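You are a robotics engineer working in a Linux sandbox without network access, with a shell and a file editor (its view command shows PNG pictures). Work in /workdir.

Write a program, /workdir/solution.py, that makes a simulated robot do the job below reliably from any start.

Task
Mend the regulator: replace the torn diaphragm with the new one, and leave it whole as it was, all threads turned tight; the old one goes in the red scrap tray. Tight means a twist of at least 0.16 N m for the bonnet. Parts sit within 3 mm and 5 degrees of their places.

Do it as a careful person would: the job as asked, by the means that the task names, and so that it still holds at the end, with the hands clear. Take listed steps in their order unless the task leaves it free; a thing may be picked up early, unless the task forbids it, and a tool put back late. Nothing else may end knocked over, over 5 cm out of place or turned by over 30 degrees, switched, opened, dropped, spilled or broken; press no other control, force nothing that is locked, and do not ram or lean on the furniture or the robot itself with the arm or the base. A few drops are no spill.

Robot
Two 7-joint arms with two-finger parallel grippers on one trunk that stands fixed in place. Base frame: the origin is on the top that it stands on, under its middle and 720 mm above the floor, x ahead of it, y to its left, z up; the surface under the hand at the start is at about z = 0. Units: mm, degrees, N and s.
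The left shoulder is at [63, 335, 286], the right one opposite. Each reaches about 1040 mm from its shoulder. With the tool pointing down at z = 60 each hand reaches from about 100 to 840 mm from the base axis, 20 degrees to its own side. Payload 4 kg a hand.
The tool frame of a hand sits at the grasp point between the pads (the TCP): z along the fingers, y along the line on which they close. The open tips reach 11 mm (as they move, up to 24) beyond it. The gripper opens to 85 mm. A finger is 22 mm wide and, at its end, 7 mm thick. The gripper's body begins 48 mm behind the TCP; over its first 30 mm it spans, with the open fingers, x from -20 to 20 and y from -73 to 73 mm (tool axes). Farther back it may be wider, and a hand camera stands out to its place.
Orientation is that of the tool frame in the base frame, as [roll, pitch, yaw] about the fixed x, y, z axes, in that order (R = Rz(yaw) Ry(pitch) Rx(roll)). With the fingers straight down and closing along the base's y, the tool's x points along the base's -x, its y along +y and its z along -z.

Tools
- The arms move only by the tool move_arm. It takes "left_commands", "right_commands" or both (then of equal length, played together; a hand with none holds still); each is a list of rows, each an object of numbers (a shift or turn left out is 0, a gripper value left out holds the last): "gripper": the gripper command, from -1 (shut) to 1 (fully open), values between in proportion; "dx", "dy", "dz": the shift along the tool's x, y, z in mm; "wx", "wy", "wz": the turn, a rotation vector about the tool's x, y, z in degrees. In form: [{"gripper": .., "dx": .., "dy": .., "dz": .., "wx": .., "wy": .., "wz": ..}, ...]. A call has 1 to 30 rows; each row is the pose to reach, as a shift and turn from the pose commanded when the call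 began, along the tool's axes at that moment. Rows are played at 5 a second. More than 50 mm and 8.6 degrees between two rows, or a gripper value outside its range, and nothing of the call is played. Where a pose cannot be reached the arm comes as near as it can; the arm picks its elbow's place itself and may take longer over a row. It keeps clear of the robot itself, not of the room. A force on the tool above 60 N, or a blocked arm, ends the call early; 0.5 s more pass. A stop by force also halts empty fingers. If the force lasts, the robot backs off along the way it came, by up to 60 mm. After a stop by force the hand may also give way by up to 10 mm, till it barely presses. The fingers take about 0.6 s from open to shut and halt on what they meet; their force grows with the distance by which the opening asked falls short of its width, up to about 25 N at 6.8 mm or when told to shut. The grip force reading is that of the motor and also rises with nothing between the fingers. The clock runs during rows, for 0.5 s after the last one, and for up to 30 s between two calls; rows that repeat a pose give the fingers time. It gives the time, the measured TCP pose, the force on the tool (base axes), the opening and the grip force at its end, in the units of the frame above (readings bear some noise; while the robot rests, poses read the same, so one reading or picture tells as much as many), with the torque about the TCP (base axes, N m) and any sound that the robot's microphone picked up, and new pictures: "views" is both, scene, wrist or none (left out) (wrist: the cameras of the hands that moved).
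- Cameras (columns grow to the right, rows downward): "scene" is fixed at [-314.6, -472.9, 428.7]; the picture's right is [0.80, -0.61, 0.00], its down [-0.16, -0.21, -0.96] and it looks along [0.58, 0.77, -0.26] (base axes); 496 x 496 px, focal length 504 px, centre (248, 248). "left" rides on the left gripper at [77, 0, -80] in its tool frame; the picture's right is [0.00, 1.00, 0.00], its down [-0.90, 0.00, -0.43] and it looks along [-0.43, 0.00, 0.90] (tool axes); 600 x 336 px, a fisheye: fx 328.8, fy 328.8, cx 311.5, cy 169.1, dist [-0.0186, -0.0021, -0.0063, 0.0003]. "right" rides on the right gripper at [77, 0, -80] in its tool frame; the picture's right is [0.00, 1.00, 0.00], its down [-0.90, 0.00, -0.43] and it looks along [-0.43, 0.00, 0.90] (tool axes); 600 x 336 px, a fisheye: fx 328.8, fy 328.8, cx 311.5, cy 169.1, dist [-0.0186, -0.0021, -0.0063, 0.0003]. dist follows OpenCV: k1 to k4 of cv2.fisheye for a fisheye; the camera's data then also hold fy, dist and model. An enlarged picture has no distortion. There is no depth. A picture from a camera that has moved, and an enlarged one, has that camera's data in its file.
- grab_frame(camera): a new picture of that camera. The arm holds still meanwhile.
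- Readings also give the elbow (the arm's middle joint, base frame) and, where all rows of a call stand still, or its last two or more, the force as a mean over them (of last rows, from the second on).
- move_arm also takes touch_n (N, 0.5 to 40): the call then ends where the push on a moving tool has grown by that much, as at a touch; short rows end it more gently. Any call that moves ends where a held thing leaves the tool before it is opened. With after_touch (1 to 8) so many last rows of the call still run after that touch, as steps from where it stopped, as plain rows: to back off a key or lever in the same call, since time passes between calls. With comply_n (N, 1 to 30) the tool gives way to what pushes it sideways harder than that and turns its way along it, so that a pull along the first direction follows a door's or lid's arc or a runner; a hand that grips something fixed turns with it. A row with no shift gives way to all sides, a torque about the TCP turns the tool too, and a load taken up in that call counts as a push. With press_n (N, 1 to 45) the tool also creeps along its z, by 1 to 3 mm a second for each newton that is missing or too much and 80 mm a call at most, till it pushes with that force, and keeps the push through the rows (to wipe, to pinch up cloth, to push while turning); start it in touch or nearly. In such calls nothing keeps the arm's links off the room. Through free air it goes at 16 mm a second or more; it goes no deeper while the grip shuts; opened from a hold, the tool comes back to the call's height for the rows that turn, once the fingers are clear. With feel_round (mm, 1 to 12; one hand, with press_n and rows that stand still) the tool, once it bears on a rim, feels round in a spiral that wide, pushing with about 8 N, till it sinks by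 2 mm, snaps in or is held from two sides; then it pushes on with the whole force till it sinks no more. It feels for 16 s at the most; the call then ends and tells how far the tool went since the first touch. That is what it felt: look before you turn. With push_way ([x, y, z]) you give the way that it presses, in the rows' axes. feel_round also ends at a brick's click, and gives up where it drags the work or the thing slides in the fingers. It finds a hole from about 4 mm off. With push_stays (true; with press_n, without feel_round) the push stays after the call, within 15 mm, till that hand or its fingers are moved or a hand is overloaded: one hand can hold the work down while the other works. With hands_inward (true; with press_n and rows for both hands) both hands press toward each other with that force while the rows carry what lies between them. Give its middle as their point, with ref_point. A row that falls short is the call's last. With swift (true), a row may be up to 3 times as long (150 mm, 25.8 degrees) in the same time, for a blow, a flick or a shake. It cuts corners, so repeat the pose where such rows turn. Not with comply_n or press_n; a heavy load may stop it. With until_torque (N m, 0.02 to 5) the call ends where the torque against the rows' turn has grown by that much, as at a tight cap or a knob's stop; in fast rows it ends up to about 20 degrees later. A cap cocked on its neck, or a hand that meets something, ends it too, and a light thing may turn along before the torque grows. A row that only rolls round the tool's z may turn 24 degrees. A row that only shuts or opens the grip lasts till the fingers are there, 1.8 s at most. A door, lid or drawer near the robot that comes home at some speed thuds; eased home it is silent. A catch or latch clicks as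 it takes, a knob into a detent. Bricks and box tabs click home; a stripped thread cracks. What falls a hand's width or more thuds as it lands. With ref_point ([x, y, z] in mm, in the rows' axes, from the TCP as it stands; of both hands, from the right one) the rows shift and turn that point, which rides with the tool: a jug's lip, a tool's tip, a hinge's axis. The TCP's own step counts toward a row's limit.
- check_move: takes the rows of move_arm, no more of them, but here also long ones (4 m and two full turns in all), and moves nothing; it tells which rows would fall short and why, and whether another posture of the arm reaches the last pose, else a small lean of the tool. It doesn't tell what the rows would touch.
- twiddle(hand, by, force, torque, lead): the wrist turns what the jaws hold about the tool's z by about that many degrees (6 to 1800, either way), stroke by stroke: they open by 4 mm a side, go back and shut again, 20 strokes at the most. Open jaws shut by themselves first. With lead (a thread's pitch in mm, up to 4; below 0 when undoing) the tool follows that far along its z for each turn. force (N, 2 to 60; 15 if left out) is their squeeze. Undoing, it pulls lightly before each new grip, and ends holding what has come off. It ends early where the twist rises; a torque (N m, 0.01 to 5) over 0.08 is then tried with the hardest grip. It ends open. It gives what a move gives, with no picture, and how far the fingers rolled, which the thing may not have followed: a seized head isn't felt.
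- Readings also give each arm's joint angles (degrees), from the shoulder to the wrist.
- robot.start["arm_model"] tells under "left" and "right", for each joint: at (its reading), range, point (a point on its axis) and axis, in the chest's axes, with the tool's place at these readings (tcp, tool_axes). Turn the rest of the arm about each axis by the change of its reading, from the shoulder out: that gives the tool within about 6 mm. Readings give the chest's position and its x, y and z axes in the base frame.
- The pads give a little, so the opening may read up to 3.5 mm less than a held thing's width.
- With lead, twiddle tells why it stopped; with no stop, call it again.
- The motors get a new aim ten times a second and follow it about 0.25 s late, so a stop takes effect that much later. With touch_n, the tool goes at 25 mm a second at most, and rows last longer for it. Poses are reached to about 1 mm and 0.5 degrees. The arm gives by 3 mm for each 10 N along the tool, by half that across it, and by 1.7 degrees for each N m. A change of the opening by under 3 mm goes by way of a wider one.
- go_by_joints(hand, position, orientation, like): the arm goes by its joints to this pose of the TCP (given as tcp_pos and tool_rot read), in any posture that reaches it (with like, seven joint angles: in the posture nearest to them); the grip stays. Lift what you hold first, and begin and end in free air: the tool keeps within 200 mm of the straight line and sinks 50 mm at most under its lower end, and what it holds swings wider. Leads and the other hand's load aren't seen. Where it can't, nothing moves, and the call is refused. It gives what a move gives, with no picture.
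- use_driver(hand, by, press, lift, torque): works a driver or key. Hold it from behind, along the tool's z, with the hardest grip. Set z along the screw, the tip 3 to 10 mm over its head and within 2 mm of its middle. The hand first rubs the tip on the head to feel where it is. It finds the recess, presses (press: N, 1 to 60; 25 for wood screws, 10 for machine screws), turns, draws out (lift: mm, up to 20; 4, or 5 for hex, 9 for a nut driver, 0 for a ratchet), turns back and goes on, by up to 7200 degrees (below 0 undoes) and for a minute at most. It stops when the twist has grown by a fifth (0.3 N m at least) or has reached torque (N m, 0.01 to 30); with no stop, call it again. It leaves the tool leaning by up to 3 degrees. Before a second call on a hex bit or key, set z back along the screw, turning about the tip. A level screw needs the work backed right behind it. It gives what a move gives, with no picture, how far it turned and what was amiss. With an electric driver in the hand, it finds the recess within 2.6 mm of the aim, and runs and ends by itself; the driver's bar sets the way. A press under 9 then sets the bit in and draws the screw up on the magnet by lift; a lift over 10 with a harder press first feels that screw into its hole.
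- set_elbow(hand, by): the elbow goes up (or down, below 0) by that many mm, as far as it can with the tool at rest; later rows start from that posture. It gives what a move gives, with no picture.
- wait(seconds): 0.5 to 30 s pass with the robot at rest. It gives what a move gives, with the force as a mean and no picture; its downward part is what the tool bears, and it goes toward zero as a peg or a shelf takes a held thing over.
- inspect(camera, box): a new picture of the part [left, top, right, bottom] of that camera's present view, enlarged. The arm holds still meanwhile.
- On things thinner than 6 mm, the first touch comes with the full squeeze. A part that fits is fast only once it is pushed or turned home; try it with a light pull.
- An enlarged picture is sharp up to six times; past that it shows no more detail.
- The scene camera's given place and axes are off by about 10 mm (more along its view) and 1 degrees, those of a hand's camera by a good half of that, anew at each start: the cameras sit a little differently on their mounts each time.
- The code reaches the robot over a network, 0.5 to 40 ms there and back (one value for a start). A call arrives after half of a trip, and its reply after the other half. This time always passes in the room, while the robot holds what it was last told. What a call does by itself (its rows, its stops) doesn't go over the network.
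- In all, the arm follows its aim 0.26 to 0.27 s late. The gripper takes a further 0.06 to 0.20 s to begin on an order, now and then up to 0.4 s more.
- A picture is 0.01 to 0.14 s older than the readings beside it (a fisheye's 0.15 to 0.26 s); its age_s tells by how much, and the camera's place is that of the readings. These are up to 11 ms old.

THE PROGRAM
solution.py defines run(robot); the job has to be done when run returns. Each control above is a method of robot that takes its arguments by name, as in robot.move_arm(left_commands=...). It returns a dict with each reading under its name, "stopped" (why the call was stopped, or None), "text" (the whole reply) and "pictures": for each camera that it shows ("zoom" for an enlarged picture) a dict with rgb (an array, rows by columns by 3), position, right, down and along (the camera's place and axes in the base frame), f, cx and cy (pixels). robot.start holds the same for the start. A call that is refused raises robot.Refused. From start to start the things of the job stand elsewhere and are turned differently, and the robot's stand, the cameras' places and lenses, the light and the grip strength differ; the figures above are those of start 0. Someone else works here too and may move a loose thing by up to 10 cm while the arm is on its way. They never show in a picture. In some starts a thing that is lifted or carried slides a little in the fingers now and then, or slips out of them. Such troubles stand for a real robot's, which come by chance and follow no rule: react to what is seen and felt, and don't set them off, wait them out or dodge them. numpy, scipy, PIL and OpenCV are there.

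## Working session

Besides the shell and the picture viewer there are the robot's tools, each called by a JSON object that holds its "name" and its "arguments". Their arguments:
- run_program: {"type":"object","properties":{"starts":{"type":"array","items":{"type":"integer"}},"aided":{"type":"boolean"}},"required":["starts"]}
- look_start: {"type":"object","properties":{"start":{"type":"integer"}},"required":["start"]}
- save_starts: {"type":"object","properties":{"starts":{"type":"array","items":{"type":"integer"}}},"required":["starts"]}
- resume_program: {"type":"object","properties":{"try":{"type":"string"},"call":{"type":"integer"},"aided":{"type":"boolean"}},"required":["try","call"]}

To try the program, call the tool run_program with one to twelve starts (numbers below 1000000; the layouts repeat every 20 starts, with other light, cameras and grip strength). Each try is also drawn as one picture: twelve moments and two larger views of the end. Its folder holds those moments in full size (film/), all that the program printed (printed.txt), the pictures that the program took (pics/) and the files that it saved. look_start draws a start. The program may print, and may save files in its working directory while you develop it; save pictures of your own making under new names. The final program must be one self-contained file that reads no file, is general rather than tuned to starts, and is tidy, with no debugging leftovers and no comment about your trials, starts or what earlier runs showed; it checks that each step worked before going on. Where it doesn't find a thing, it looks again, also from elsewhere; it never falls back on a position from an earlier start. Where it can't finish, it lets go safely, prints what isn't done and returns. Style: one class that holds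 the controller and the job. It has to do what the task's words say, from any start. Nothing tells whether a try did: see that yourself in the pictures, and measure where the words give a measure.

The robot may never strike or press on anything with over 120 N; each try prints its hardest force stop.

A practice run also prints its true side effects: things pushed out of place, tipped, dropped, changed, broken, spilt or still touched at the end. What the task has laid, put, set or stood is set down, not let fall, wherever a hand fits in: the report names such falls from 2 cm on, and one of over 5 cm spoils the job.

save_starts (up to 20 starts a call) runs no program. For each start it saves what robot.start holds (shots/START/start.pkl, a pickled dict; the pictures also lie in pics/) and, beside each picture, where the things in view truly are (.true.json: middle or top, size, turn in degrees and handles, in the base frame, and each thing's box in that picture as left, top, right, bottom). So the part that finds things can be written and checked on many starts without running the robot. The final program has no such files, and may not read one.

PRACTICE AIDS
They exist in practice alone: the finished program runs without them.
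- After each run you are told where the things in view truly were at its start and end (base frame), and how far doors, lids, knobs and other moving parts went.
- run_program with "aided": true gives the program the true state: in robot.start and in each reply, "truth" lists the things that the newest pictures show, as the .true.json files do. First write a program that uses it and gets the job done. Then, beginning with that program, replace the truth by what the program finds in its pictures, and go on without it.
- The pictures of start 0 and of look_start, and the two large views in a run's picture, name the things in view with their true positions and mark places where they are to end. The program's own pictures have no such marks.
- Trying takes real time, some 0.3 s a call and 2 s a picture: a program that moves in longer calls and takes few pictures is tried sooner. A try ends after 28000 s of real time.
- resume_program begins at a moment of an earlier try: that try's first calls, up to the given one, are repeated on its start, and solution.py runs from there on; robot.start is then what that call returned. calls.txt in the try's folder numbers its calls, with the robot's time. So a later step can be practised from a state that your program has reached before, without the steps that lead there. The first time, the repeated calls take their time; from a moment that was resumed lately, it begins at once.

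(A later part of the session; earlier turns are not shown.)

View /workdir/g_scene.png

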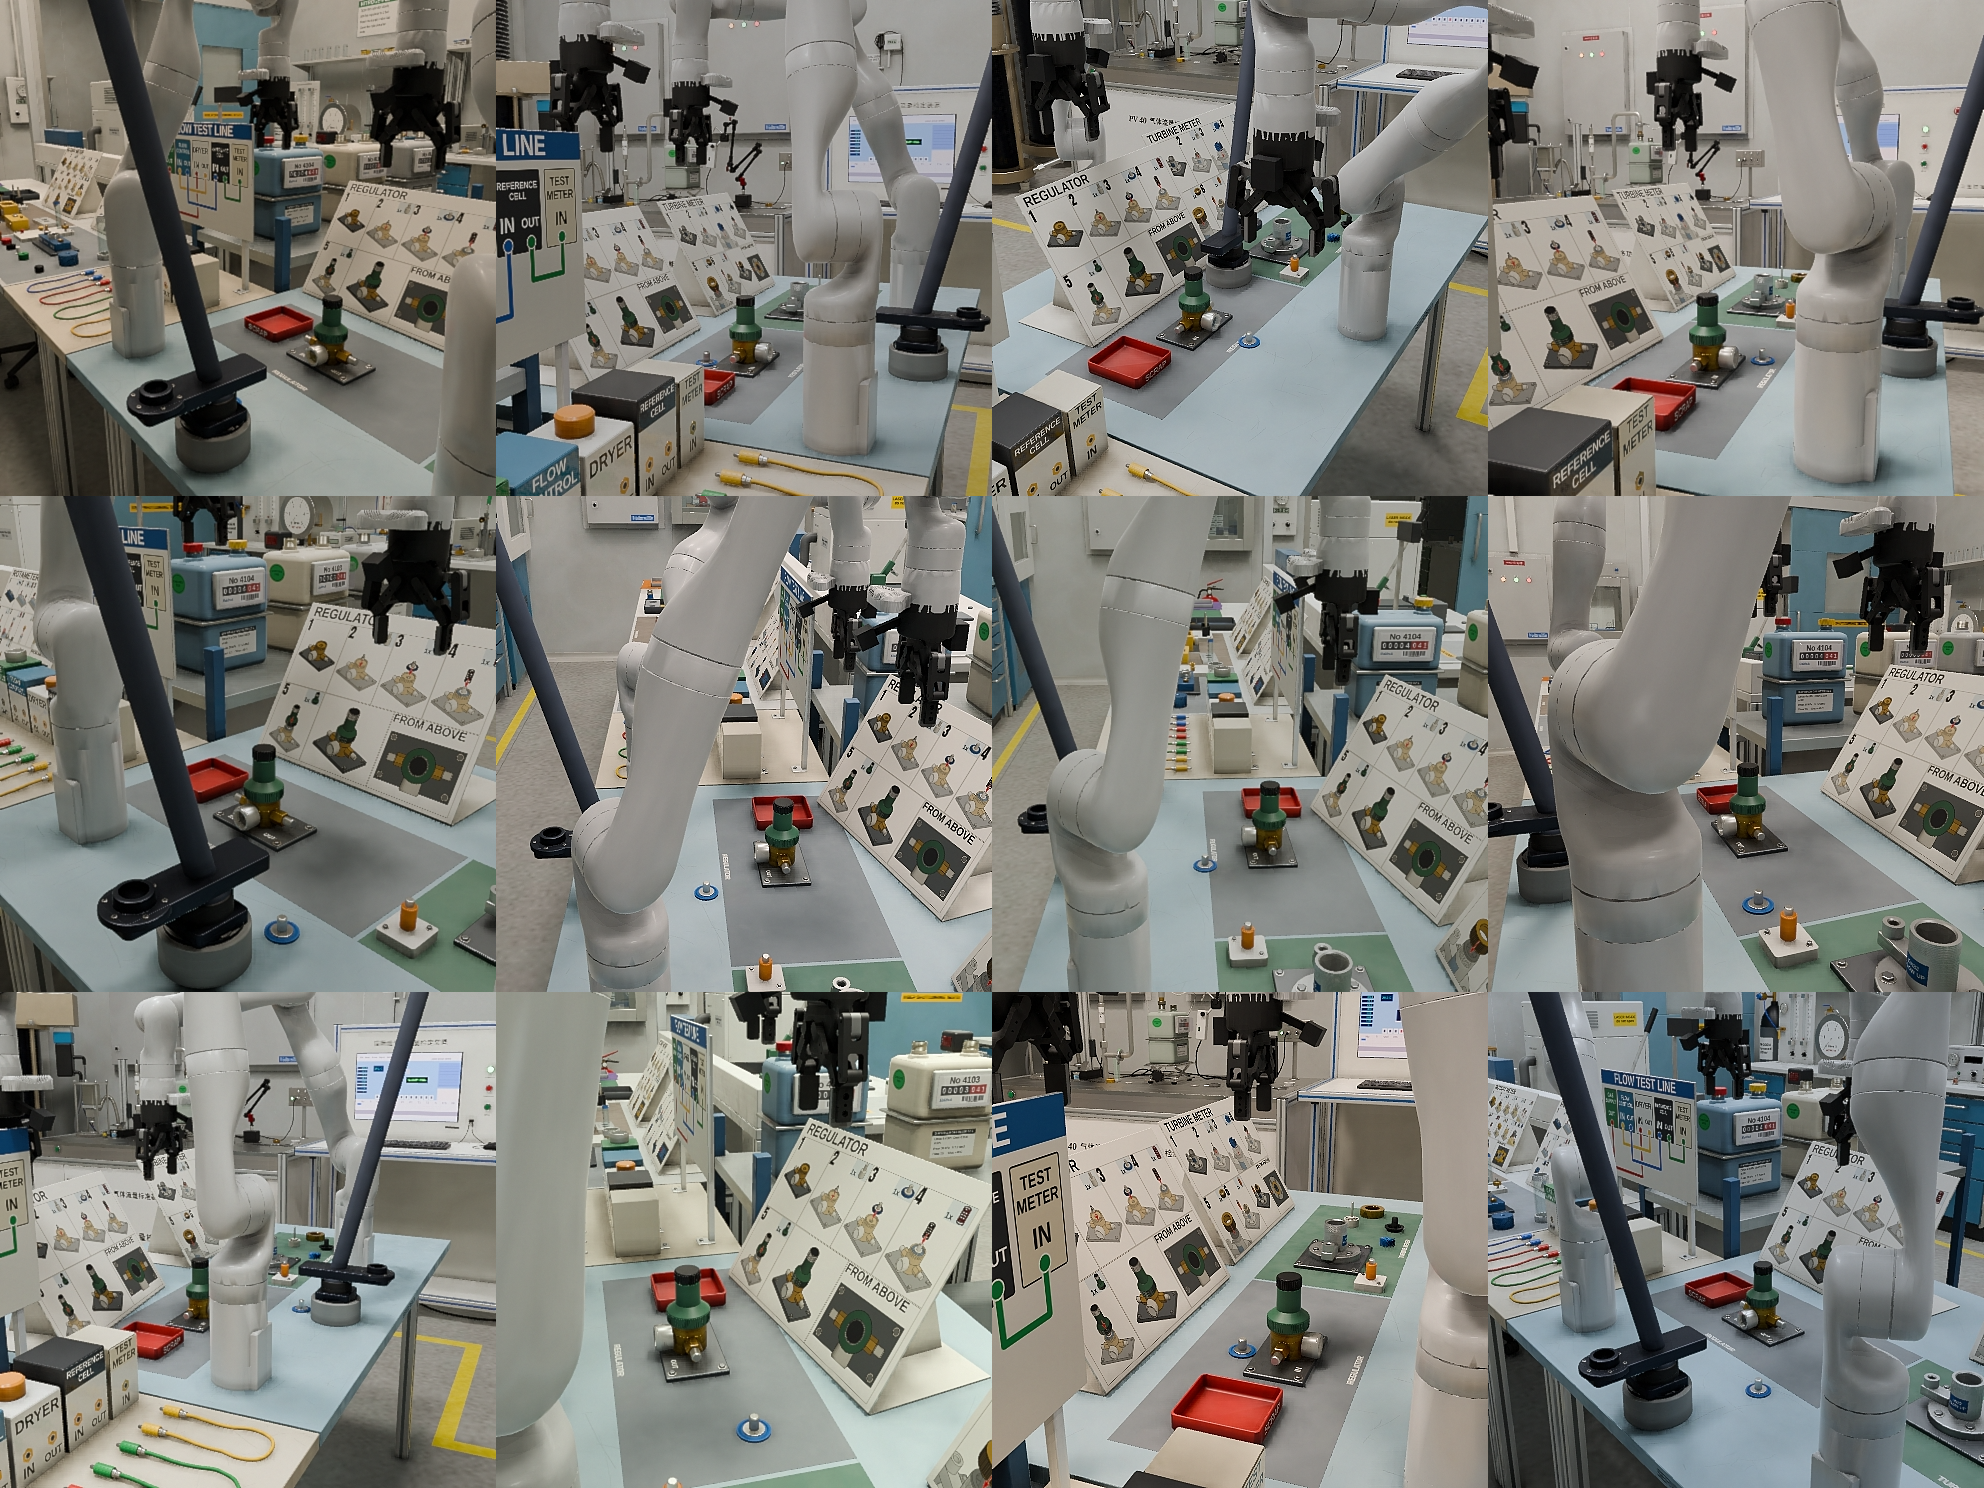

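```bash
cd /workdir; python3 -c "
import pickle,json,glob
for i in range(20):
    s=pickle.load(open(f'shots/{i}/start.pkl','rb'))
    d={}
    for f in glob.glob(f'shots/{i}/pics/*.true.json'):
        for x in json.load(open(f))['things']: d[x['name']]=x
    print(i, 'L',s['left_tcp_pos'],'R',s['right_tcp_pos'],*[(n[:5],d[n]['centre'][:2],d[n]['yaw']) for n in ('diaphragm','bonnet','scrap tray','regulator leaflet') if n in d], [n for n in d if n not in ('diaphragm','bonnet','scrap tray','regulator leaflet','red scrap tray','dust cap','gas meter','pulse sensor') and 'hose' not in n])
"; ls g_*
```

```text
0 L [463.4, 422.1, 358.0] R [375.9, -10.9, 355.0] ('diaph', [77.0, 70.0], -137.0) ('bonne', [295.0, 65.0], -90.0) ('scrap', [320.0, 230.0], -90.0) ('regul', [593.0, 140.0], -92.0) []
1 L [433.0, 328.1, 390.2] R [456.5, -54.5, 365.4] ('diaph', [363.0, 86.0], 114.0) ('bonne', [295.0, 65.0], -90.0) ('scrap', [320.0, 230.0], -90.0) ('regul', [566.0, 82.0], -89.0) []
2 L [424.1, 340.2, 321.5] R [371.0, -61.4, 405.6] ('diaph', [208.0, 169.0], 81.0) ('bonne', [215.0, 55.0], 180.0) ('scrap', [380.0, 30.0], -180.0) ('regul', [155.0, -163.0], -180.0) []
3 L [454.5, 431.8, 322.0] R [375.1, 29.7, 356.9] ('diaph', [224.0, 46.0], -174.0) ('bonne', [295.0, 115.0], -90.0) ('scrap', [320.0, 280.0], -90.0) ('regul', [540.0, 197.0], -94.0) []
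4 L [401.5, 481.5, 388.4] R [375.3, 26.0, 280.0] ('diaph', [87.0, -29.0], 158.0) ('bonne', [245.0, 165.0], -90.0) ('scrap', [270.0, 330.0], -90.0) ('regul', [538.0, 181.0], -90.0) []
5 L [444.8, 312.9, 301.4] R [452.0, -84.4, 347.5] ('diaph', [160.0, -12.0], -180.0) ('bonne', [295.0, 65.0], -90.0) ('scrap', [320.0, 230.0], -90.0) ('regul', [553.0, 111.0], -74.0) []
6 L [473.5, 410.9, 325.0] R [375.5, -22.7, 346.2] ('diaph', [181.0, 10.0], 87.0) ('bonne', [295.0, 65.0], -90.0) ('scrap', [320.0, 230.0], -90.0) ('regul', [547.0, 43.0], -74.0) []
7 L [386.1, 249.6, 368.7] R [453.3, -76.4, 318.1] ('diaph', [233.0, -138.0], -175.0) ('bonne', [295.0, 65.0], -90.0) ('scrap', [320.0, 230.0], -90.0) ('regul', [611.0, 29.0], -93.0) []
8 L [388.6, 468.0, 317.5] R [373.9, 41.1, 280.0] ('diaph', [79.0, -19.0], 89.0) ('bonne', [245.0, 115.0], -90.0) ('scrap', [270.0, 280.0], -90.0) ('regul', [481.0, 189.0], -82.0) []
9 L [419.0, 347.0, 396.8] R [368.5, -75.0, 358.2] ('diaph', [288.0, -120.0], -61.0) ('bonne', [245.0, 65.0], -90.0) ('scrap', [270.0, 230.0], -90.0) ('regul', [482.0, 97.0], -80.0) []
10 L [435.4, 451.1, 395.4] R [374.5, 35.9, 335.4] ('diaph', [360.0, 121.0], 158.0) ('bonne', [295.0, 115.0], -90.0) ('scrap', [320.0, 280.0], -90.0) ('regul', [573.0, 79.0], -91.0) []
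11 L [400.5, 367.8, 394.7] R [374.3, -37.4, 322.5] ('diaph', [149.0, -49.0], -156.0) ('bonne', [295.0, 115.0], -90.0) ('scrap', [320.0, 280.0], -90.0) ('regul', [581.0, 161.0], -95.0) []
12 L [457.4, 472.6, 385.2] R [376.2, 0.0, 317.9] ('diaph', [192.0, 71.0], -163.0) ('bonne', [295.0, 65.0], -90.0) ('scrap', [320.0, 230.0], -90.0) ('regul', [565.0, 9.0], -75.0) []
13 L [457.2, 293.5, 379.5] R [362.4, -100.6, 393.1] ('diaph', [395.0, -246.0], 105.0) ('bonne', [295.0, 65.0], -90.0) ('scrap', [320.0, 230.0], -90.0) ('regul', [560.0, 133.0], -79.0) []
14 L [357.5, 289.1, 373.6] R [376.1, 2.2, 390.0] ('diaph', [111.0, 61.0], -9.0) ('bonne', [295.0, 65.0], -90.0) ('scrap', [320.0, 230.0], -90.0) ('regul', [540.0, -2.0], -96.0) []
15 L [463.0, 360.4, 307.4] R [451.5, -87.0, 333.8] ('diaph', [98.0, -25.0], -173.0) ('bonne', [295.0, 65.0], -90.0) ('scrap', [320.0, 230.0], -90.0) ('regul', [599.0, 45.0], -90.0) []
16 L [322.6, 193.4, 385.0] R [454.9, -66.2, 386.2] ('diaph', [291.0, -139.0], -115.0) ('bonne', [295.0, 65.0], -90.0) ('scrap', [320.0, 230.0], -90.0) ('regul', [542.0, 57.0], -85.0) []
17 L [384.4, 252.8, 393.4] R [368.8, -74.1, 369.0] ('diaph', [182.0, -43.0], -74.0) ('bonne', [295.0, 65.0], -90.0) ('scrap', [320.0, 230.0], -90.0) ('regul', [569.0, 10.0], -94.0) []
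18 L [415.5, 469.6, 377.6] R [372.2, 52.0, 280.2] ('diaph', [301.0, 75.0], 74.0) ('bonne', [295.0, 165.0], -90.0) ('scrap', [320.0, 330.0], -90.0) ('regul', [550.0, 202.0], -97.0) []
19 L [336.2, 313.5, 374.7] R [375.6, 21.7, 280.2] ('diaph', [335.0, 110.0], -96.0) ('bonne', [245.0, 65.0], -90.0) ('scrap', [270.0, 230.0], -90.0) ('regul', [536.0, 72.0], -93.0) []
g_right.png
g_scene.png
```

```bash
cd /workdir; cat > lib.py <<'EOF'
import numpy as np, cv2, pickle
from scipy.spatial.transform import Rotation as Rot
def Rdown(yaw, tilt=0.0):
    # yaw 0: tool x = -X, y = +Y, z = -Z ; tilt about tool y
    return Rot.from_euler('z',yaw,degrees=True).as_matrix()@np.diag([-1.,1,-1])@Rot.from_euler('y',tilt,degrees=True).as_matrix()
class H:
    def __init__(s,robot):
        s.r=robot; s.last=robot.start; s.n=0
        s.cmd={h:s.pose(h) for h in('left','right')}
    def pose(s,h):
        return np.array(s.last[h+'_tcp_pos'],float),Rot.from_euler('xyz',s.last[h+'_tool_rot'],degrees=True).as_matrix()
    def go(s,h,p,R=None,grip=None,step=40,hold=0,**kw):
        p0,R0=s.cmd[h]; R=R0 if R is None else R; p=np.array(p,float)
        rv=Rot.from_matrix(R0.T@R).as_rotvec(degrees=True); d=R0.T@(p-p0)
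        n=int(max(1,np.ceil(np.linalg.norm(d)/step),np.ceil(np.linalg.norm(rv)/8)))
        if n+hold>30:
            pm=(p+p0)/2; Rm=R0@Rot.from_rotvec(rv/2,degrees=True).as_matrix()
            s.go(h,pm,Rm,grip,step); return s.go(h,p,R,grip,step,hold,**kw)
        rows=[]
        for k in list(range(1,n+1))+[n]*hold:
            r=dict(zip(('dx','dy','dz','wx','wy','wz'),map(float,np.r_[d,rv]*k/n)))
            if grip is not None: r['gripper']=grip
            rows.append(r)
        s.last=s.r.move_arm(**{h+'_commands':rows},**kw)
        s.cmd[h]=(p,R) if not s.last['stopped'] else s.pose(h)
        s.show(h); return s.last
    def show(s,h):
        l=s.last
        print(l['clock'],h,l[h+'_tcp_pos'],l[h+'_tool_rot'],'F',l[h+'_contact_force'],'T',l[h+'_torque'],'op',l[h+'_opening'],l[h+'_finger_force'],'J',l[h+'_joint angles'],l['stopped'])
    def save(s,rep,name):
        for c,p in rep['pictures'].items():
            cv2.imwrite(f'{name}_{c}.png',p['rgb'][...,::-1]); pickle.dump(p,open(f'{name}_{c}.pkl','wb'))
EOF
cat > probe1.py <<'EOF'
def run(robot):
    h=H(robot)
    print(robot.start.get('truth'))
    r=robot.inspect(camera='right',box=[250,150,430,336]); h.save(r,'a'); print(r['text']); print({k:v for k,v in r['pictures']['zoom'].items() if k!='rgb'}, r['pictures']['zoom']['rgb'].shape)
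    # camera looking at the leaflet
    r=h.go('right',[470,100,330],Rdown(0,-20),views='wrist'); print(r['text'])
    for i,b in enumerate([[100,0,320,168],[300,0,520,168],[100,150,320,336],[300,150,520,336]]):
        robot.inspect(camera='right',box=b)
    r=h.go('right',[270,65,220],Rdown(0,0),views='wrist')
    robot.inspect(camera='right',box=[240,100,380,240])
    r=h.go('right',[270,65,220],Rdown(0,0),views='both')
    robot.inspect(camera='scene',box=[280,280,380,390])
EOF
cat lib.py probe1.py > solution.py
```

```text
(no output)
```

{"name": "run_program", "arguments": {"starts": [0], "aided": true}}

```text
start 0: the program ran to its end; ended at 5 s after 10 calls; force stops 0; side effects: none; picture: runs/002_start0/film.png
truly, at the start (base frame, mm): diaphragm middle [77.0, 70.0, 11.0], turned -137.0 degrees; bonnet middle [295.0, 65.0, 88.0], turned -90.0 degrees; red scrap tray top [320.0, 230.0, 4.0], turned -90.0 degrees; dust cap middle [595.0, 600.0, 355.0], turned 0.0 degrees; gas meter middle [660.0, 585.0, 220.0], turned 0.0 degrees; dust cap middle [725.0, 600.0, 355.0], turned 0.0 degrees; regulator leaflet middle [593.0, 140.0, 133.0], turned -92.0 degrees; pulse sensor middle [230.0, -230.0, 28.0], turned -90.0 degrees; scrap tray middle [320.0, 230.0, 12.0], turned -90.0 degrees
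truly, at the end (base frame, mm): diaphragm middle [77.0, 70.0, 11.0], turned -137.0 degrees; bonnet middle [295.0, 65.0, 88.0], turned -90.0 degrees; red scrap tray top [320.0, 230.0, 4.0], turned -90.0 degrees; dust cap middle [595.0, 600.0, 355.0], turned 0.0 degrees; scrap tray middle [320.0, 230.0, 12.0], turned -90.0 degrees; gas meter middle [660.0, 585.0, 220.0], turned 0.0 degrees; dust cap middle [725.0, 600.0, 355.0], turned 0.0 degrees; regulator leaflet middle [593.0, 140.0, 133.0], turned -92.0 degrees; pulse sensor middle [230.0, -230.0, 28.0], turned -90.0 degrees; yellow hose plug middle [144.0, 432.0, 8.0], turned -90.0 degrees
aw': -90.0, 'tilt': 0, 'foot_top_z': [51.0, 125.0]}, {'name': 'red scrap tray', 'top': [320.0, 230.0, 4.0], 'size': [90.0, 100.0], 'yaw': -90.0}, {'name': 'dust cap', 'centre': [595.0, 600.0, 355.0], 'size': [43.0, 43.0, 16.0], 'yaw': 0.0, 'tilt': 0, 'foot_top_z': [347.0, 363.0]}, {'name': 'gas meter', 'centre': [660.0, 585.0, 220.0], 'size': [214.0, 186.0, 280.0], 'yaw': 0.0, 'tilt': 0, 'foot_top_z': [80.0, 360.0]}, {'name': 'dust cap', 'centre': [725.0, 600.0, 355.0], 'size': [43.0, 43.0, 16.0], 'yaw': 0.0, 'tilt': 0, 'foot_top_z': [347.0, 363.0]}, {'name': 'regulator leaflet', 'centre': [593.0, 140.0, 133.0], 'size': [420.0, 193.0, 265.0], 'yaw': -92.0, 'tilt': 0, 'foot_top_z': [0.0, 265.0]}, {'name': 'pulse sensor', 'centre': [230.0, -230.0, 28.0], 'size': [18.0, 18.0, 48.0], 'yaw': -90.0, 'tilt': 0, 'foot_top_z': [4.0, 52.0]}, {'name': 'scrap tray', 'centre': [320.0, 230.0, 12.0], 'size': [100.0, 110.0, 24.0], 'yaw': -90.0, 'tilt': 0, 'foot_top_z': [0.0, 24.0]}]
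2.80 times; it has an f, cx and cy of its own
{'position': array([298.8,  -9.7, 435.8]), 'right': array([6.e-04, 1.e+00, 2.e-04]), 'down': array([ 9.030e-01, -7.000e-04,  4.297e-01]), 'along': array([ 4.298e-01, -1.000e-04, -9.030e-01]), 'f': 919.8, 'cx': 202.8, 'cy': 55.7, 'age_s': 0.189} (600, 600, 3)
1.8 right [470.0, 99.9, 328.3] [179.9, 19.7, -179.8] F [-0.6, 0.2, 0.0] T [0.01, 0.01, 0.01] op 85.3 0.1 J [55.6, 30.5, 2.2, 64.8, 15.3, 73.3, 123.4] None
clock: 1.8
left_tcp_pos: [463.4, 422.2, 357.9]
left_tool_rot: [-180.0, 0.0, -180.0]
left_contact_force: [0.5, -0.5, 0.7]
left_torque: [0.03, 0.02, 0.03]
left_opening: 85.2
left_finger_force: 0.1
left_joint angles: [30.4, 20.0, 63.1, 82.5, -17.7, 88.2, -148.2]
left_elbow: [194.5, 262.8, 680.9]
right_tcp_pos: [470.0, 99.9, 328.3]
right_tool_rot: [179.9, 19.7, -179.8]
right_contact_force: [-0.6, 0.2, 0.0]
right_torque: [0.01, 0.01, 0.01]
right_opening: 85.3
right_finger_force: 0.1
right_joint angles: [55.6, 30.5, 2.2, 64.8, 15.3, 73.3, 123.4]
right_elbow: [186.6, -157.1, 649.2]
right joints allow a turn about the tool's z of: [340.0, -60.0]
chest position: [0.1, 0.0, 285.8]
chest axes: [[1.0, 0.0001, 0.0], [-0.0001, 1.0, 0.0], [0.0, 0.0, 1.0]]
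3.8 right [268.8, 64.6, 220.0] [-179.8, 0.0, 179.9] F [0.5, 0.3, 0.2] T [0.0, 0.0, 0.0] op 85.3 0.1 J [58.4, 23.6, -5.2, 93.4, 2.4, 63.3, 115.7] None
4.6 right [269.4, 64.9, 220.1] [-179.8, -0.1, 179.9] F [1.3, -0.3, 0.5] T [0.02, -0.03, -0.03] op 85.3 0.0 J [58.3, 23.7, -5.2, 93.3, 2.3, 63.3, 115.8] None
```

```bash
cd /workdir; ls -R runs/002_start0 | head -60; cat runs/002_start0/calls.txt; python3 -c "
import cv2,glob,numpy as np
fs=sorted(glob.glob('runs/002_start0/pics/*zoom*.png')); print(fs)
ims=[cv2.resize(cv2.imread(f),(600,600)) for f in fs]
while len(ims)%4: ims.append(ims[0]*0)
cv2.imwrite('t.png',np.vstack([np.hstack(ims[i:i+4]) for i in range(0,len(ims),4)]))"
```

```text
runs/002_start0:
a_zoom.pkl
a_zoom.png
calls.txt
film
film.png
pics
printed.txt
solution.py

runs/002_start0/film:
00_0s.png
01_0s.png
02_0s.png
03_5s.png
04_5s.png
05_5s.png
06_5s.png
07_5s.png
08_5s.png
09_5s.png
10_5s.png
11_5s.png

runs/002_start0/pics:
000_left.json
000_left.png
000_right.json
000_right.png
000_scene.json
000_scene.png
001_zoom.json
001_zoom.png
002_right.json
002_right.png
003_zoom.json
003_zoom.png
004_zoom.json
004_zoom.png
005_zoom.json
005_zoom.png
006_zoom.json
006_zoom.png
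007_right.json
007_right.png
008_zoom.json
008_zoom.png
009_right.json
009_right.png
009_scene.json
009_scene.png
010_zoom.json
010_zoom.png
1 0.2 s inspect
2 1.8 s move_arm
3 1.8 s inspect
4 1.9 s inspect
5 1.9 s inspect
6 1.9 s inspect
7 3.8 s move_arm
8 3.9 s inspect
9 4.6 s move_arm
10 4.7 s inspect
['runs/002_start0/pics/001_zoom.png', 'runs/002_start0/pics/003_zoom.png', 'runs/002_start0/pics/004_zoom.png', 'runs/002_start0/pics/005_zoom.png', 'runs/002_start0/pics/006_zoom.png', 'runs/002_start0/pics/008_zoom.png', 'runs/002_start0/pics/010_zoom.png']
```

View /workdir/t.png

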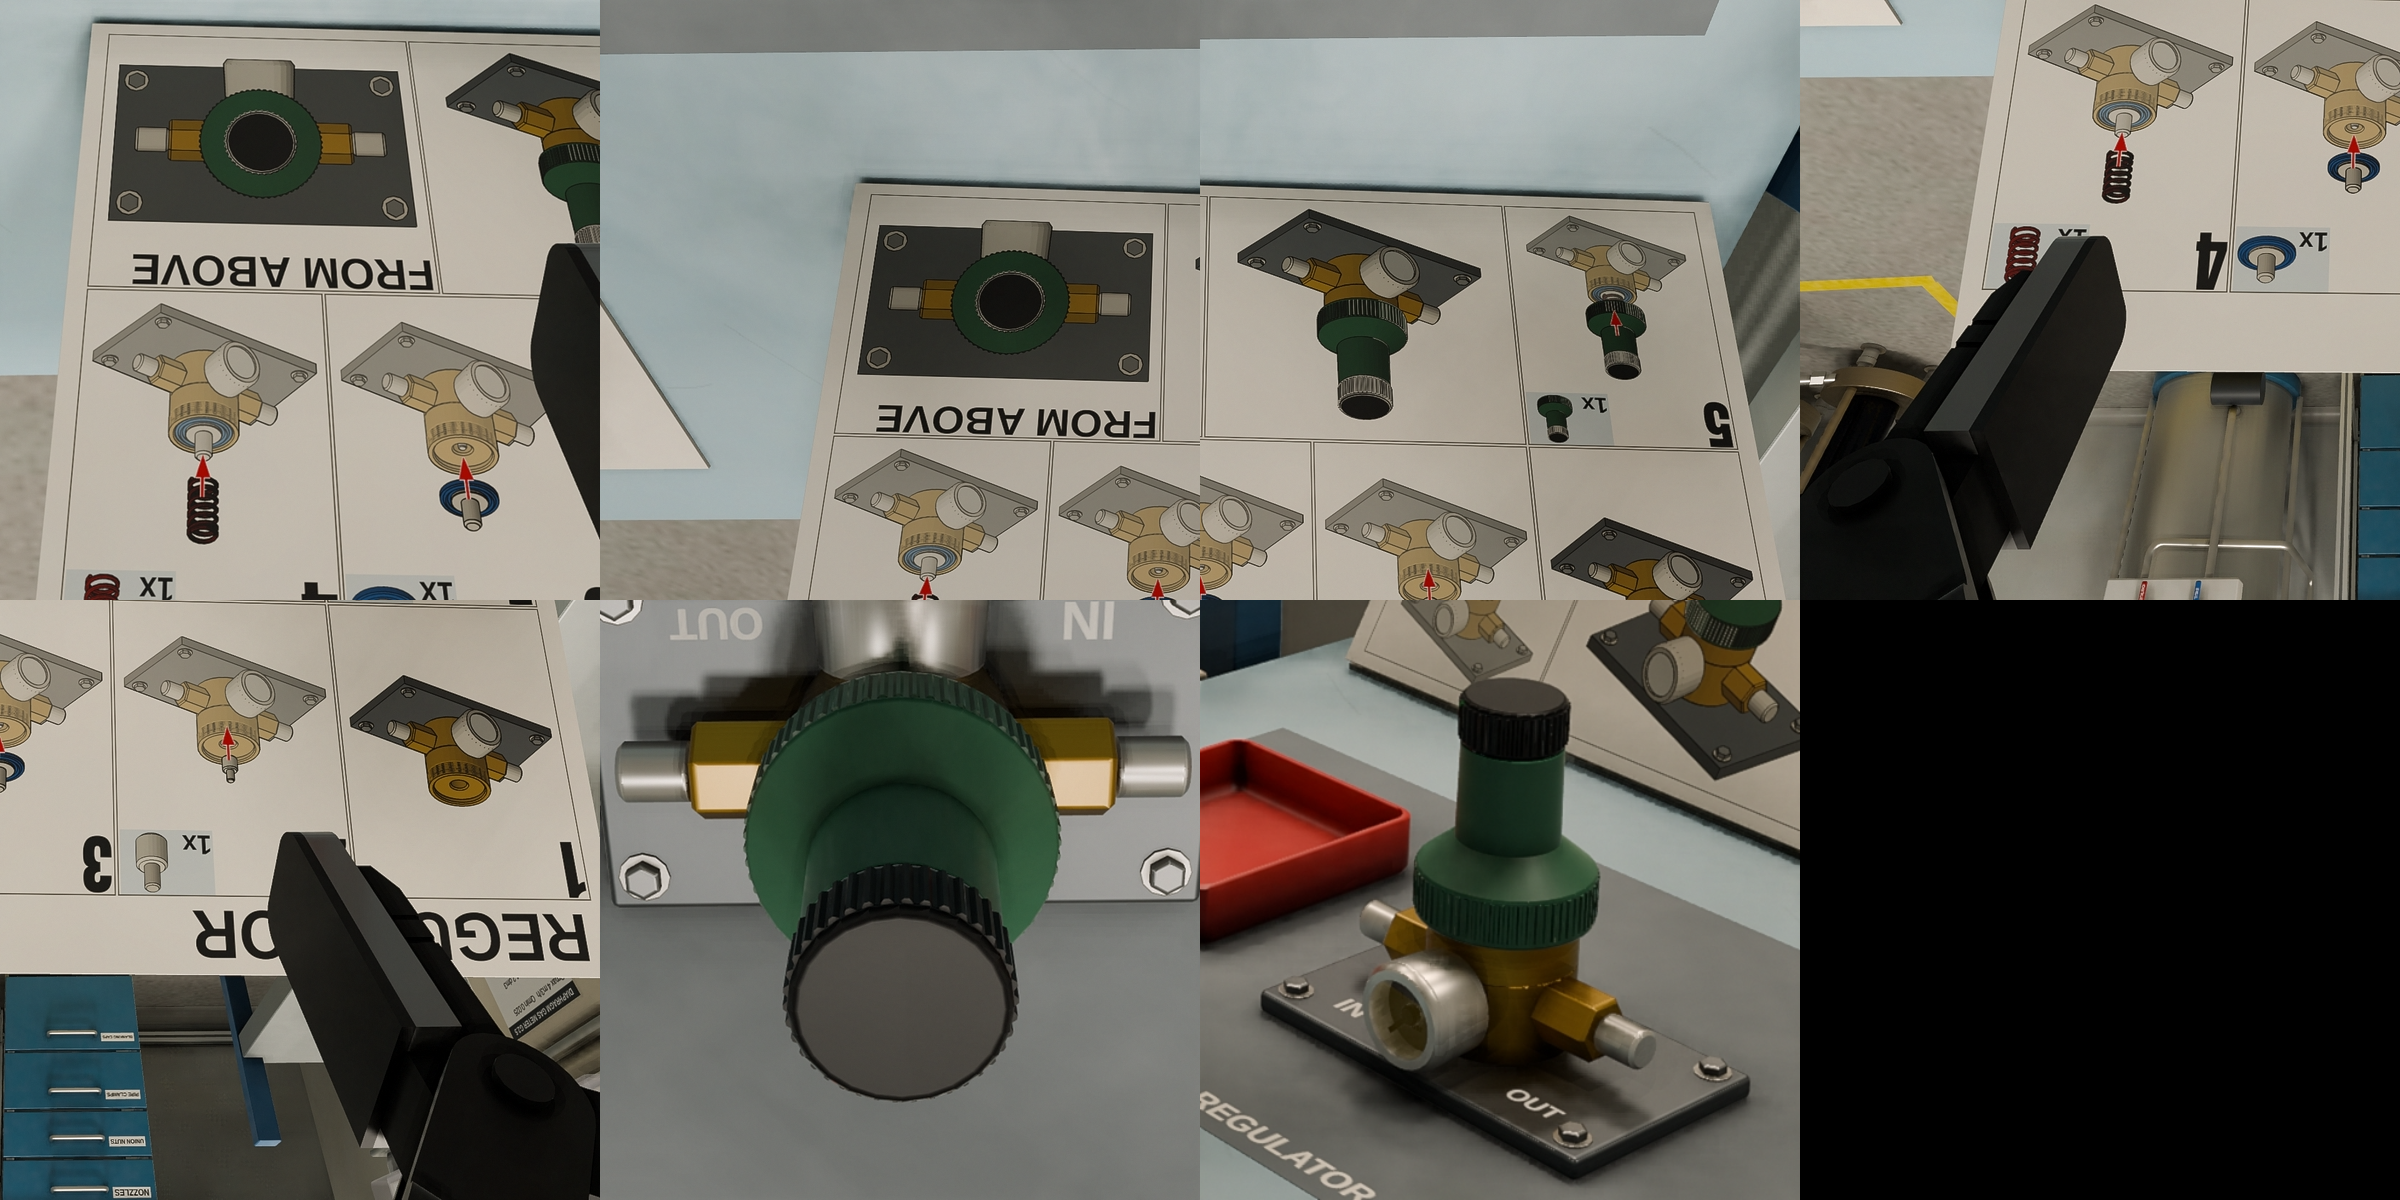

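```bash
cd /workdir; cat >> lib.py <<'EOF'
def tr(rep,skip=('dust','gas','leaflet','hose','pulse','red scrap')):
    for t in rep.get('truth') or []:
        if not any(k in t['name'] for k in skip): print('   T',{k:v for k,v in t.items() if k!='box'})
EOF
cat > probe.py <<'EOF'
def run(robot):
    h=H(robot)
    h.go('right',[295,65,200],Rdown(0,0),views='wrist')
    h.go('right',[295,65,105],grip=0.3,hold=2,views='wrist')
    r=h.go('right',[295,65,105],grip=-1,hold=3,views='both'); tr(r); print(r['text'])
    r=robot.twiddle(hand='right',by=-360,lead=-2,torque=0.6,force=25); print(r['text']); h.last=r; h.cmd['right']=h.pose('right')
    r=robot.grab_frame(camera='scene'); tr(r)
    r=robot.twiddle(hand='right',by=-1080,lead=-2,torque=0.6,force=25); print(r['text']); h.last=r; h.cmd['right']=h.pose('right')
    r=robot.grab_frame(camera='scene'); tr(r)
    r=robot.grab_frame(camera='right'); tr(r)
EOF
cat lib.py probe.py > solution.py
```

```text
(no output)
```

{"name": "run_program", "arguments": {"starts": [0], "aided": true}}

```text
start 0: the program ran to its end; ended at 121 s after 8 calls; force stops 0; side effects: none; picture: runs/003_start0/film.png
truly, at the start (base frame, mm): diaphragm middle [77.0, 70.0, 11.0], turned -137.0 degrees; bonnet middle [295.0, 65.0, 88.0], turned -90.0 degrees; red scrap tray top [320.0, 230.0, 4.0], turned -90.0 degrees; dust cap middle [595.0, 600.0, 355.0], turned 0.0 degrees; gas meter middle [660.0, 585.0, 220.0], turned 0.0 degrees; dust cap middle [725.0, 600.0, 355.0], turned 0.0 degrees; regulator leaflet middle [593.0, 140.0, 133.0], turned -92.0 degrees; pulse sensor middle [230.0, -230.0, 28.0], turned -90.0 degrees; scrap tray middle [320.0, 230.0, 12.0], turned -90.0 degrees
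truly, at the end (base frame, mm): diaphragm middle [77.0, 70.0, 11.0], turned -137.0 degrees; bonnet middle [295.0, 65.0, 93.0], turned -1.0 degrees; red scrap tray top [320.0, 230.0, 4.0], turned -90.0 degrees; scrap tray middle [320.0, 230.0, 12.0], turned -90.0 degrees; dust cap middle [595.0, 600.0, 355.0], turned 0.0 degrees; regulator leaflet middle [593.0, 140.0, 133.0], turned -92.0 degrees; gas meter middle [660.0, 585.0, 220.0], turned 0.0 degrees; pulse sensor middle [230.0, -230.0, 28.0], turned -90.0 degrees; dust cap middle [725.0, 600.0, 355.0], turned 0.0 degrees; yellow hose plug middle [144.0, 432.0, 8.0], turned -90.0 degrees
tcp_pos: [294.8, 65.8, 106.4]
right_tool_rot: [-179.9, 0.0, 179.9]
right_contact_force: [-0.5, 0.3, -0.4]
right_mean force: [-0.08, -0.45, -0.05]
right_torque: [-0.03, 0.04, -0.02]
right_opening: 50.3
right_finger_force: 0.0
right_joint angles: [37.7, 38.8, -33.4, 99.3, 26.8, 50.2, 97.1]
right_elbow: [273.1, -176.6, 617.0]
chest position: [0.1, 0.0, 285.8]
chest axes: [[1.0, 0.0, 0.0], [0.0, 1.0, 0.0], [0.0, 0.0, 1.0]]
fingers rolled: -360.0
strokes: 4
   T {'name': 'diaphragm', 'centre': [77.0, 70.0, 11.0], 'size': [40.0, 40.0, 22.0], 'yaw': -137.0, 'tilt': 0, 'foot_top_z': [0.0, 22.0]}
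   T {'name': 'bonnet', 'centre': [295.0, 65.0, 90.0], 'size': [58.0, 58.0, 74.0], 'yaw': -90.0, 'tilt': 0, 'foot_top_z': [53.0, 127.0]}
   T {'name': 'scrap tray', 'centre': [320.0, 230.0, 12.0], 'size': [100.0, 110.0, 24.0], 'yaw': -90.0, 'tilt': 0, 'foot_top_z': [0.0, 24.0]}
clock: 121.1
left_tcp_pos: [463.5, 422.1, 357.9]
left_tool_rot: [-180.0, 0.0, -180.0]
left_contact_force: [-0.2, -0.1, 0.1]
left_mean force: [0.01, -0.01, 0.12]
left_torque: [0.03, 0.02, -0.01]
left_opening: 85.2
left_finger_force: 0.1
left_joint angles: [30.4, 20.0, 63.0, 82.5, -17.7, 88.2, -148.2]
left_elbow: [194.5, 262.8, 680.9]
right_tcp_pos: [295.7, 65.4, 110.7]
right_tool_rot: [179.9, 0.7, -90.2]
right_contact_force: [-0.5, 0.8, -0.4]
right_mean force: [-0.1, -0.02, -0.21]
right_torque: [0.0, 0.0, -0.01]
right_opening: 50.3
right_finger_force: 0.0
right_joint angles: [22.6, 50.9, -63.2, 99.2, 50.8, 62.9, 167.3]
right_elbow: [359.8, -213.5, 554.4]
chest position: [0.1, 0.0, 285.8]
chest axes: [[1.0, 0.0, 0.0], [0.0, 1.0, 0.0], [0.0, 0.0, 1.0]]
fingers rolled: -810.0
strokes: 6
   T {'name': 'diaphragm', 'centre': [77.0, 70.0, 11.0], 'size': [40.0, 40.0, 22.0], 'yaw': -137.0, 'tilt': 0, 'foot_top_z': [0.0, 22.0]}
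   T {'name': 'bonnet', 'centre': [295.0, 65.0, 93.0], 'size': [58.0, 58.0, 74.0], 'yaw': -1.0, 'tilt': 0, 'foot_top_z': [56.0, 130.0]}
   T {'name': 'scrap tray', 'centre': [320.0, 230.0, 12.0], 'size': [100.0, 110.0, 24.0], 'yaw': -90.0, 'tilt': 0, 'foot_top_z': [0.0, 24.0]}
   T {'name': 'diaphragm', 'centre': [77.0, 70.0, 11.0], 'size': [40.0, 40.0, 22.0], 'yaw': -137.0, 'tilt': 0, 'foot_top_z': [0.0, 22.0]}
   T {'name': 'bonnet', 'centre': [295.0, 65.0, 93.0], 'size': [58.0, 58.0, 74.0], 'yaw': -1.0, 'tilt': 0, 'foot_top_z': [56.0, 130.0]}
   T {'name': 'scrap tray', 'centre': [320.0, 230.0, 12.0], 'size': [100.0, 110.0, 24.0], 'yaw': -90.0, 'tilt': 0, 'foot_top_z': [0.0, 24.0]}
```

```bash
cd /workdir; d=$(ls -d runs/* | tail -1); cat $d/printed.txt | grep -v '^left_\|^chest'; cat $d/calls.txt
```

```text
2.4 right [294.6, 64.8, 200.3] [180.0, 0.0, 179.9] F [0.6, 0.4, -0.4] T [-0.02, 0.01, -0.01] op 85.3 0.0 J [57.2, 26.2, -2.8, 93.2, 1.4, 60.6, 119.5] None
4.7 right [295.0, 64.6, 104.6] [180.0, 0.0, 179.9] F [-0.3, -0.5, -0.4] T [0.0, 0.0, 0.0] op 55.3 0.0 J [57.7, 34.1, -2.0, 100.5, 1.6, 45.4, 119.5] None
6.5 right [294.8, 64.7, 105.0] [180.0, 0.0, 179.9] F [-0.1, -0.1, 1.4] T [0.05, 0.02, 0.02] op 32.6 24.4 J [57.7, 34.1, -2.0, 100.4, 1.6, 45.6, 119.4] None
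   T {'name': 'diaphragm', 'centre': [77.0, 70.0, 11.0], 'size': [40.0, 40.0, 22.0], 'yaw': -137.0, 'tilt': 0, 'foot_top_z': [0.0, 22.0]}
   T {'name': 'bonnet', 'centre': [295.0, 65.0, 88.0], 'size': [58.0, 58.0, 74.0], 'yaw': -90.0, 'tilt': 0, 'foot_top_z': [51.0, 125.0]}
   T {'name': 'scrap tray', 'centre': [320.0, 230.0, 12.0], 'size': [100.0, 110.0, 24.0], 'yaw': -90.0, 'tilt': 0, 'foot_top_z': [0.0, 24.0]}
clock: 6.5
right_tcp_pos: [294.8, 64.7, 105.0]
right_tool_rot: [180.0, 0.0, 179.9]
right_contact_force: [-0.1, -0.1, 1.4]
right_mean force: [-0.21, 0.08, -0.06]
right_torque: [0.05, 0.02, 0.02]
right_opening: 32.6
right_finger_force: 24.4
right_joint angles: [57.7, 34.1, -2.0, 100.4, 1.6, 45.6, 119.4]
right_elbow: [189.4, -134.2, 632.4]
right joints allow a turn about the tool's z of: [350.0, -110.0]
clock: 45.7
right_tcp_pos: [294.8, 65.8, 106.4]
right_tool_rot: [-179.9, 0.0, 179.9]
right_contact_force: [-0.5, 0.3, -0.4]
right_mean force: [-0.08, -0.45, -0.05]
right_torque: [-0.03, 0.04, -0.02]
right_opening: 50.3
right_finger_force: 0.0
right_joint angles: [37.7, 38.8, -33.4, 99.3, 26.8, 50.2, 97.1]
right_elbow: [273.1, -176.6, 617.0]
fingers rolled: -360.0
strokes: 4
   T {'name': 'diaphragm', 'centre': [77.0, 70.0, 11.0], 'size': [40.0, 40.0, 22.0], 'yaw': -137.0, 'tilt': 0, 'foot_top_z': [0.0, 22.0]}
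   T {'name': 'bonnet', 'centre': [295.0, 65.0, 90.0], 'size': [58.0, 58.0, 74.0], 'yaw': -90.0, 'tilt': 0, 'foot_top_z': [53.0, 127.0]}
   T {'name': 'scrap tray', 'centre': [320.0, 230.0, 12.0], 'size': [100.0, 110.0, 24.0], 'yaw': -90.0, 'tilt': 0, 'foot_top_z': [0.0, 24.0]}
clock: 121.1
right_tcp_pos: [295.7, 65.4, 110.7]
right_tool_rot: [179.9, 0.7, -90.2]
right_contact_force: [-0.5, 0.8, -0.4]
right_mean force: [-0.1, -0.02, -0.21]
right_torque: [0.0, 0.0, -0.01]
right_opening: 50.3
right_finger_force: 0.0
right_joint angles: [22.6, 50.9, -63.2, 99.2, 50.8, 62.9, 167.3]
right_elbow: [359.8, -213.5, 554.4]
fingers rolled: -810.0
strokes: 6
   T {'name': 'diaphragm', 'centre': [77.0, 70.0, 11.0], 'size': [40.0, 40.0, 22.0], 'yaw': -137.0, 'tilt': 0, 'foot_top_z': [0.0, 22.0]}
   T {'name': 'bonnet', 'centre': [295.0, 65.0, 93.0], 'size': [58.0, 58.0, 74.0], 'yaw': -1.0, 'tilt': 0, 'foot_top_z': [56.0, 130.0]}
   T {'name': 'scrap tray', 'centre': [320.0, 230.0, 12.0], 'size': [100.0, 110.0, 24.0], 'yaw': -90.0, 'tilt': 0, 'foot_top_z': [0.0, 24.0]}
   T {'name': 'diaphragm', 'centre': [77.0, 70.0, 11.0], 'size': [40.0, 40.0, 22.0], 'yaw': -137.0, 'tilt': 0, 'foot_top_z': [0.0, 22.0]}
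   T {'name': 'bonnet', 'centre': [295.0, 65.0, 93.0], 'size': [58.0, 58.0, 74.0], 'yaw': -1.0, 'tilt': 0, 'foot_top_z': [56.0, 130.0]}
   T {'name': 'scrap tray', 'centre': [320.0, 230.0, 12.0], 'size': [100.0, 110.0, 24.0], 'yaw': -90.0, 'tilt': 0, 'foot_top_z': [0.0, 24.0]}
1 2.4 s move_arm
2 4.7 s move_arm
3 6.5 s move_arm
4 45.7 s twiddle
5 45.8 s grab_frame
6 121.1 s twiddle
7 121.1 s grab_frame
8 121.1 s grab_frame
```

```bash
cd /workdir; cat > probe.py <<'EOF'
def run(robot):
    h=H(robot)
    R=h.cmd['right'][1]
    h.go('right',[295,65,110],Rdown(90,0),grip=-1,hold=4)
    for z in (111,112,114,117,122,130):
        r=h.go('right',[295,65,z],hold=3); print(r['right_mean force'])
        if abs(r['right_mean force'][2])>10: break
    r=robot.grab_frame(camera='right'); tr(r)
    if z==130:
        r=h.go('right',[295,65,200],hold=3,views='both'); print(r['right_mean force']); tr(r)
        robot.inspect(camera='scene',box=[280,280,380,390])
        h.go('right',[295,-80,200],Rdown(0,0))
        r=h.go('right',[295,-80,62]); 
        r=h.go('right',[295,-80,45],touch_n=3,step=2); tr(robot.grab_frame(camera='right'))
        h.go('right',h.pose('right')[0],grip=0.3,hold=3)
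        h.go('right',[295,-80,200],grip=0.3,views='wrist')
        r=h.go('right',[295,65,200],grip=1,views='wrist'); tr(r)
        robot.inspect(camera='right',box=[260,100,360,200])
        r=h.go('right',[295,65,140],grip=1,views='wrist'); tr(r)
        robot.inspect(camera='right',box=[240,100,380,240])
        robot.inspect(camera='scene',box=[290,300,374,384])
EOF
cat lib.py probe.py > solution.py
```

```text
(no output)
```

{"name": "resume_program", "arguments": {"try": "003_start0", "call": 6, "aided": true}}

```text
start 0: the program ran to its end; ended at 145 s after 21 calls; force stops 0; side effects: none; picture: runs/004_start0/film.png
truly, at the start (base frame, mm): diaphragm middle [77.0, 70.0, 11.0], turned -137.0 degrees; bonnet middle [295.0, 65.0, 88.0], turned -90.0 degrees; red scrap tray top [320.0, 230.0, 4.0], turned -90.0 degrees; dust cap middle [595.0, 600.0, 355.0], turned 0.0 degrees; gas meter middle [660.0, 585.0, 220.0], turned 0.0 degrees; dust cap middle [725.0, 600.0, 355.0], turned 0.0 degrees; regulator leaflet middle [593.0, 140.0, 133.0], turned -92.0 degrees; pulse sensor middle [230.0, -230.0, 28.0], turned -90.0 degrees; scrap tray middle [320.0, 230.0, 12.0], turned -90.0 degrees
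truly, at the end (base frame, mm): diaphragm middle [77.0, 70.0, 11.0], turned -137.0 degrees; range spring middle [295.0, 65.0, 83.0], turned -90.0 degrees; bonnet middle [295.0, -80.0, 37.0], turned -90.0 degrees; torn diaphragm middle [295.0, 65.0, 69.0], turned -90.0 degrees; red scrap tray top [320.0, 230.0, 4.0], turned -90.0 degrees; scrap tray middle [320.0, 230.0, 12.0], turned -90.0 degrees; dust cap middle [595.0, 600.0, 355.0], turned 0.0 degrees; gas meter middle [660.0, 585.0, 220.0], turned 0.0 degrees; regulator leaflet middle [593.0, 140.0, 133.0], turned -92.0 degrees; dust cap middle [725.0, 600.0, 355.0], turned 0.0 degrees; pulse sensor middle [230.0, -230.0, 28.0], turned -90.0 degrees; yellow hose plug middle [144.0, 432.0, 8.0], turned -90.0 degrees
0, 'tilt': 0, 'foot_top_z': [63.0, 103.0]}
   T {'name': 'bonnet', 'centre': [295.0, -80.0, 37.0], 'size': [58.0, 58.0, 74.0], 'yaw': -90.0, 'tilt': 0, 'foot_top_z': [0.0, 74.0]}
   T {'name': 'torn diaphragm', 'centre': [295.0, 65.0, 69.0], 'size': [40.0, 40.0, 22.0], 'yaw': -90.0, 'tilt': 0, 'foot_top_z': [58.0, 80.0]}
   T {'name': 'scrap tray', 'centre': [320.0, 230.0, 12.0], 'size': [100.0, 110.0, 24.0], 'yaw': -90.0, 'tilt': 0, 'foot_top_z': [0.0, 24.0]}
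140.0 right [295.0, -80.0, 55.0] [179.8, 0.3, -179.7] F [0.6, -0.2, 0.3] T [0.0, 0.0, 0.03] op 55.5 0.1 J [17.7, 37.3, -40.4, 124.3, 45.2, 33.8, 88.8] None
141.3 right [293.2, -78.2, 200.5] [179.7, 0.4, -179.7] F [-1.0, 0.2, 0.1] T [0.0, 0.01, -0.04] op 55.5 0.0 J [0.9, 22.5, -60.4, 113.1, 23.6, 57.2, 107.8] None
143.5 right [296.4, 63.8, 200.5] [179.8, 0.1, -179.8] F [0.7, -1.3, 0.7] T [0.0, 0.0, 0.0] op 85.2 0.2 J [26.9, 35.9, -52.1, 92.1, 30.2, 66.9, 94.4] None
   T {'name': 'diaphragm', 'centre': [77.0, 70.0, 11.0], 'size': [40.0, 40.0, 22.0], 'yaw': -137.0, 'tilt': 0, 'foot_top_z': [0.0, 22.0]}
   T {'name': 'range spring', 'centre': [295.0, 65.0, 83.0], 'size': [21.0, 20.0, 40.0], 'yaw': -90.0, 'tilt': 0, 'foot_top_z': [63.0, 103.0]}
   T {'name': 'bonnet', 'centre': [295.0, -80.0, 37.0], 'size': [58.0, 58.0, 74.0], 'yaw': -90.0, 'tilt': 0, 'foot_top_z': [0.0, 74.0]}
   T {'name': 'torn diaphragm', 'centre': [295.0, 65.0, 69.0], 'size': [40.0, 40.0, 22.0], 'yaw': -90.0, 'tilt': 0, 'foot_top_z': [58.0, 80.0]}
   T {'name': 'scrap tray', 'centre': [320.0, 230.0, 12.0], 'size': [100.0, 110.0, 24.0], 'yaw': -90.0, 'tilt': 0, 'foot_top_z': [0.0, 24.0]}
144.6 right [295.6, 64.1, 140.3] [179.9, 0.1, -179.8] F [0.0, -0.1, -0.3] T [-0.03, 0.02, -0.01] op 85.2 0.0 J [28.9, 40.2, -48.5, 97.2, 34.6, 58.5, 90.7] None
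   T {'name': 'diaphragm', 'centre': [77.0, 70.0, 11.0], 'size': [40.0, 40.0, 22.0], 'yaw': -137.0, 'tilt': 0, 'foot_top_z': [0.0, 22.0]}
   T {'name': 'range spring', 'centre': [295.0, 65.0, 83.0], 'size': [21.0, 20.0, 40.0], 'yaw': -90.0, 'tilt': 0, 'foot_top_z': [63.0, 103.0]}
   T {'name': 'bonnet', 'centre': [295.0, -80.0, 37.0], 'size': [58.0, 58.0, 74.0], 'yaw': -90.0, 'tilt': 0, 'foot_top_z': [0.0, 74.0]}
   T {'name': 'torn diaphragm', 'centre': [295.0, 65.0, 69.0], 'size': [40.0, 40.0, 22.0], 'yaw': -90.0, 'tilt': 0, 'foot_top_z': [58.0, 80.0]}
   T {'name': 'scrap tray', 'centre': [320.0, 230.0, 12.0], 'size': [100.0, 110.0, 24.0], 'yaw': -90.0, 'tilt': 0, 'foot_top_z': [0.0, 24.0]}
```

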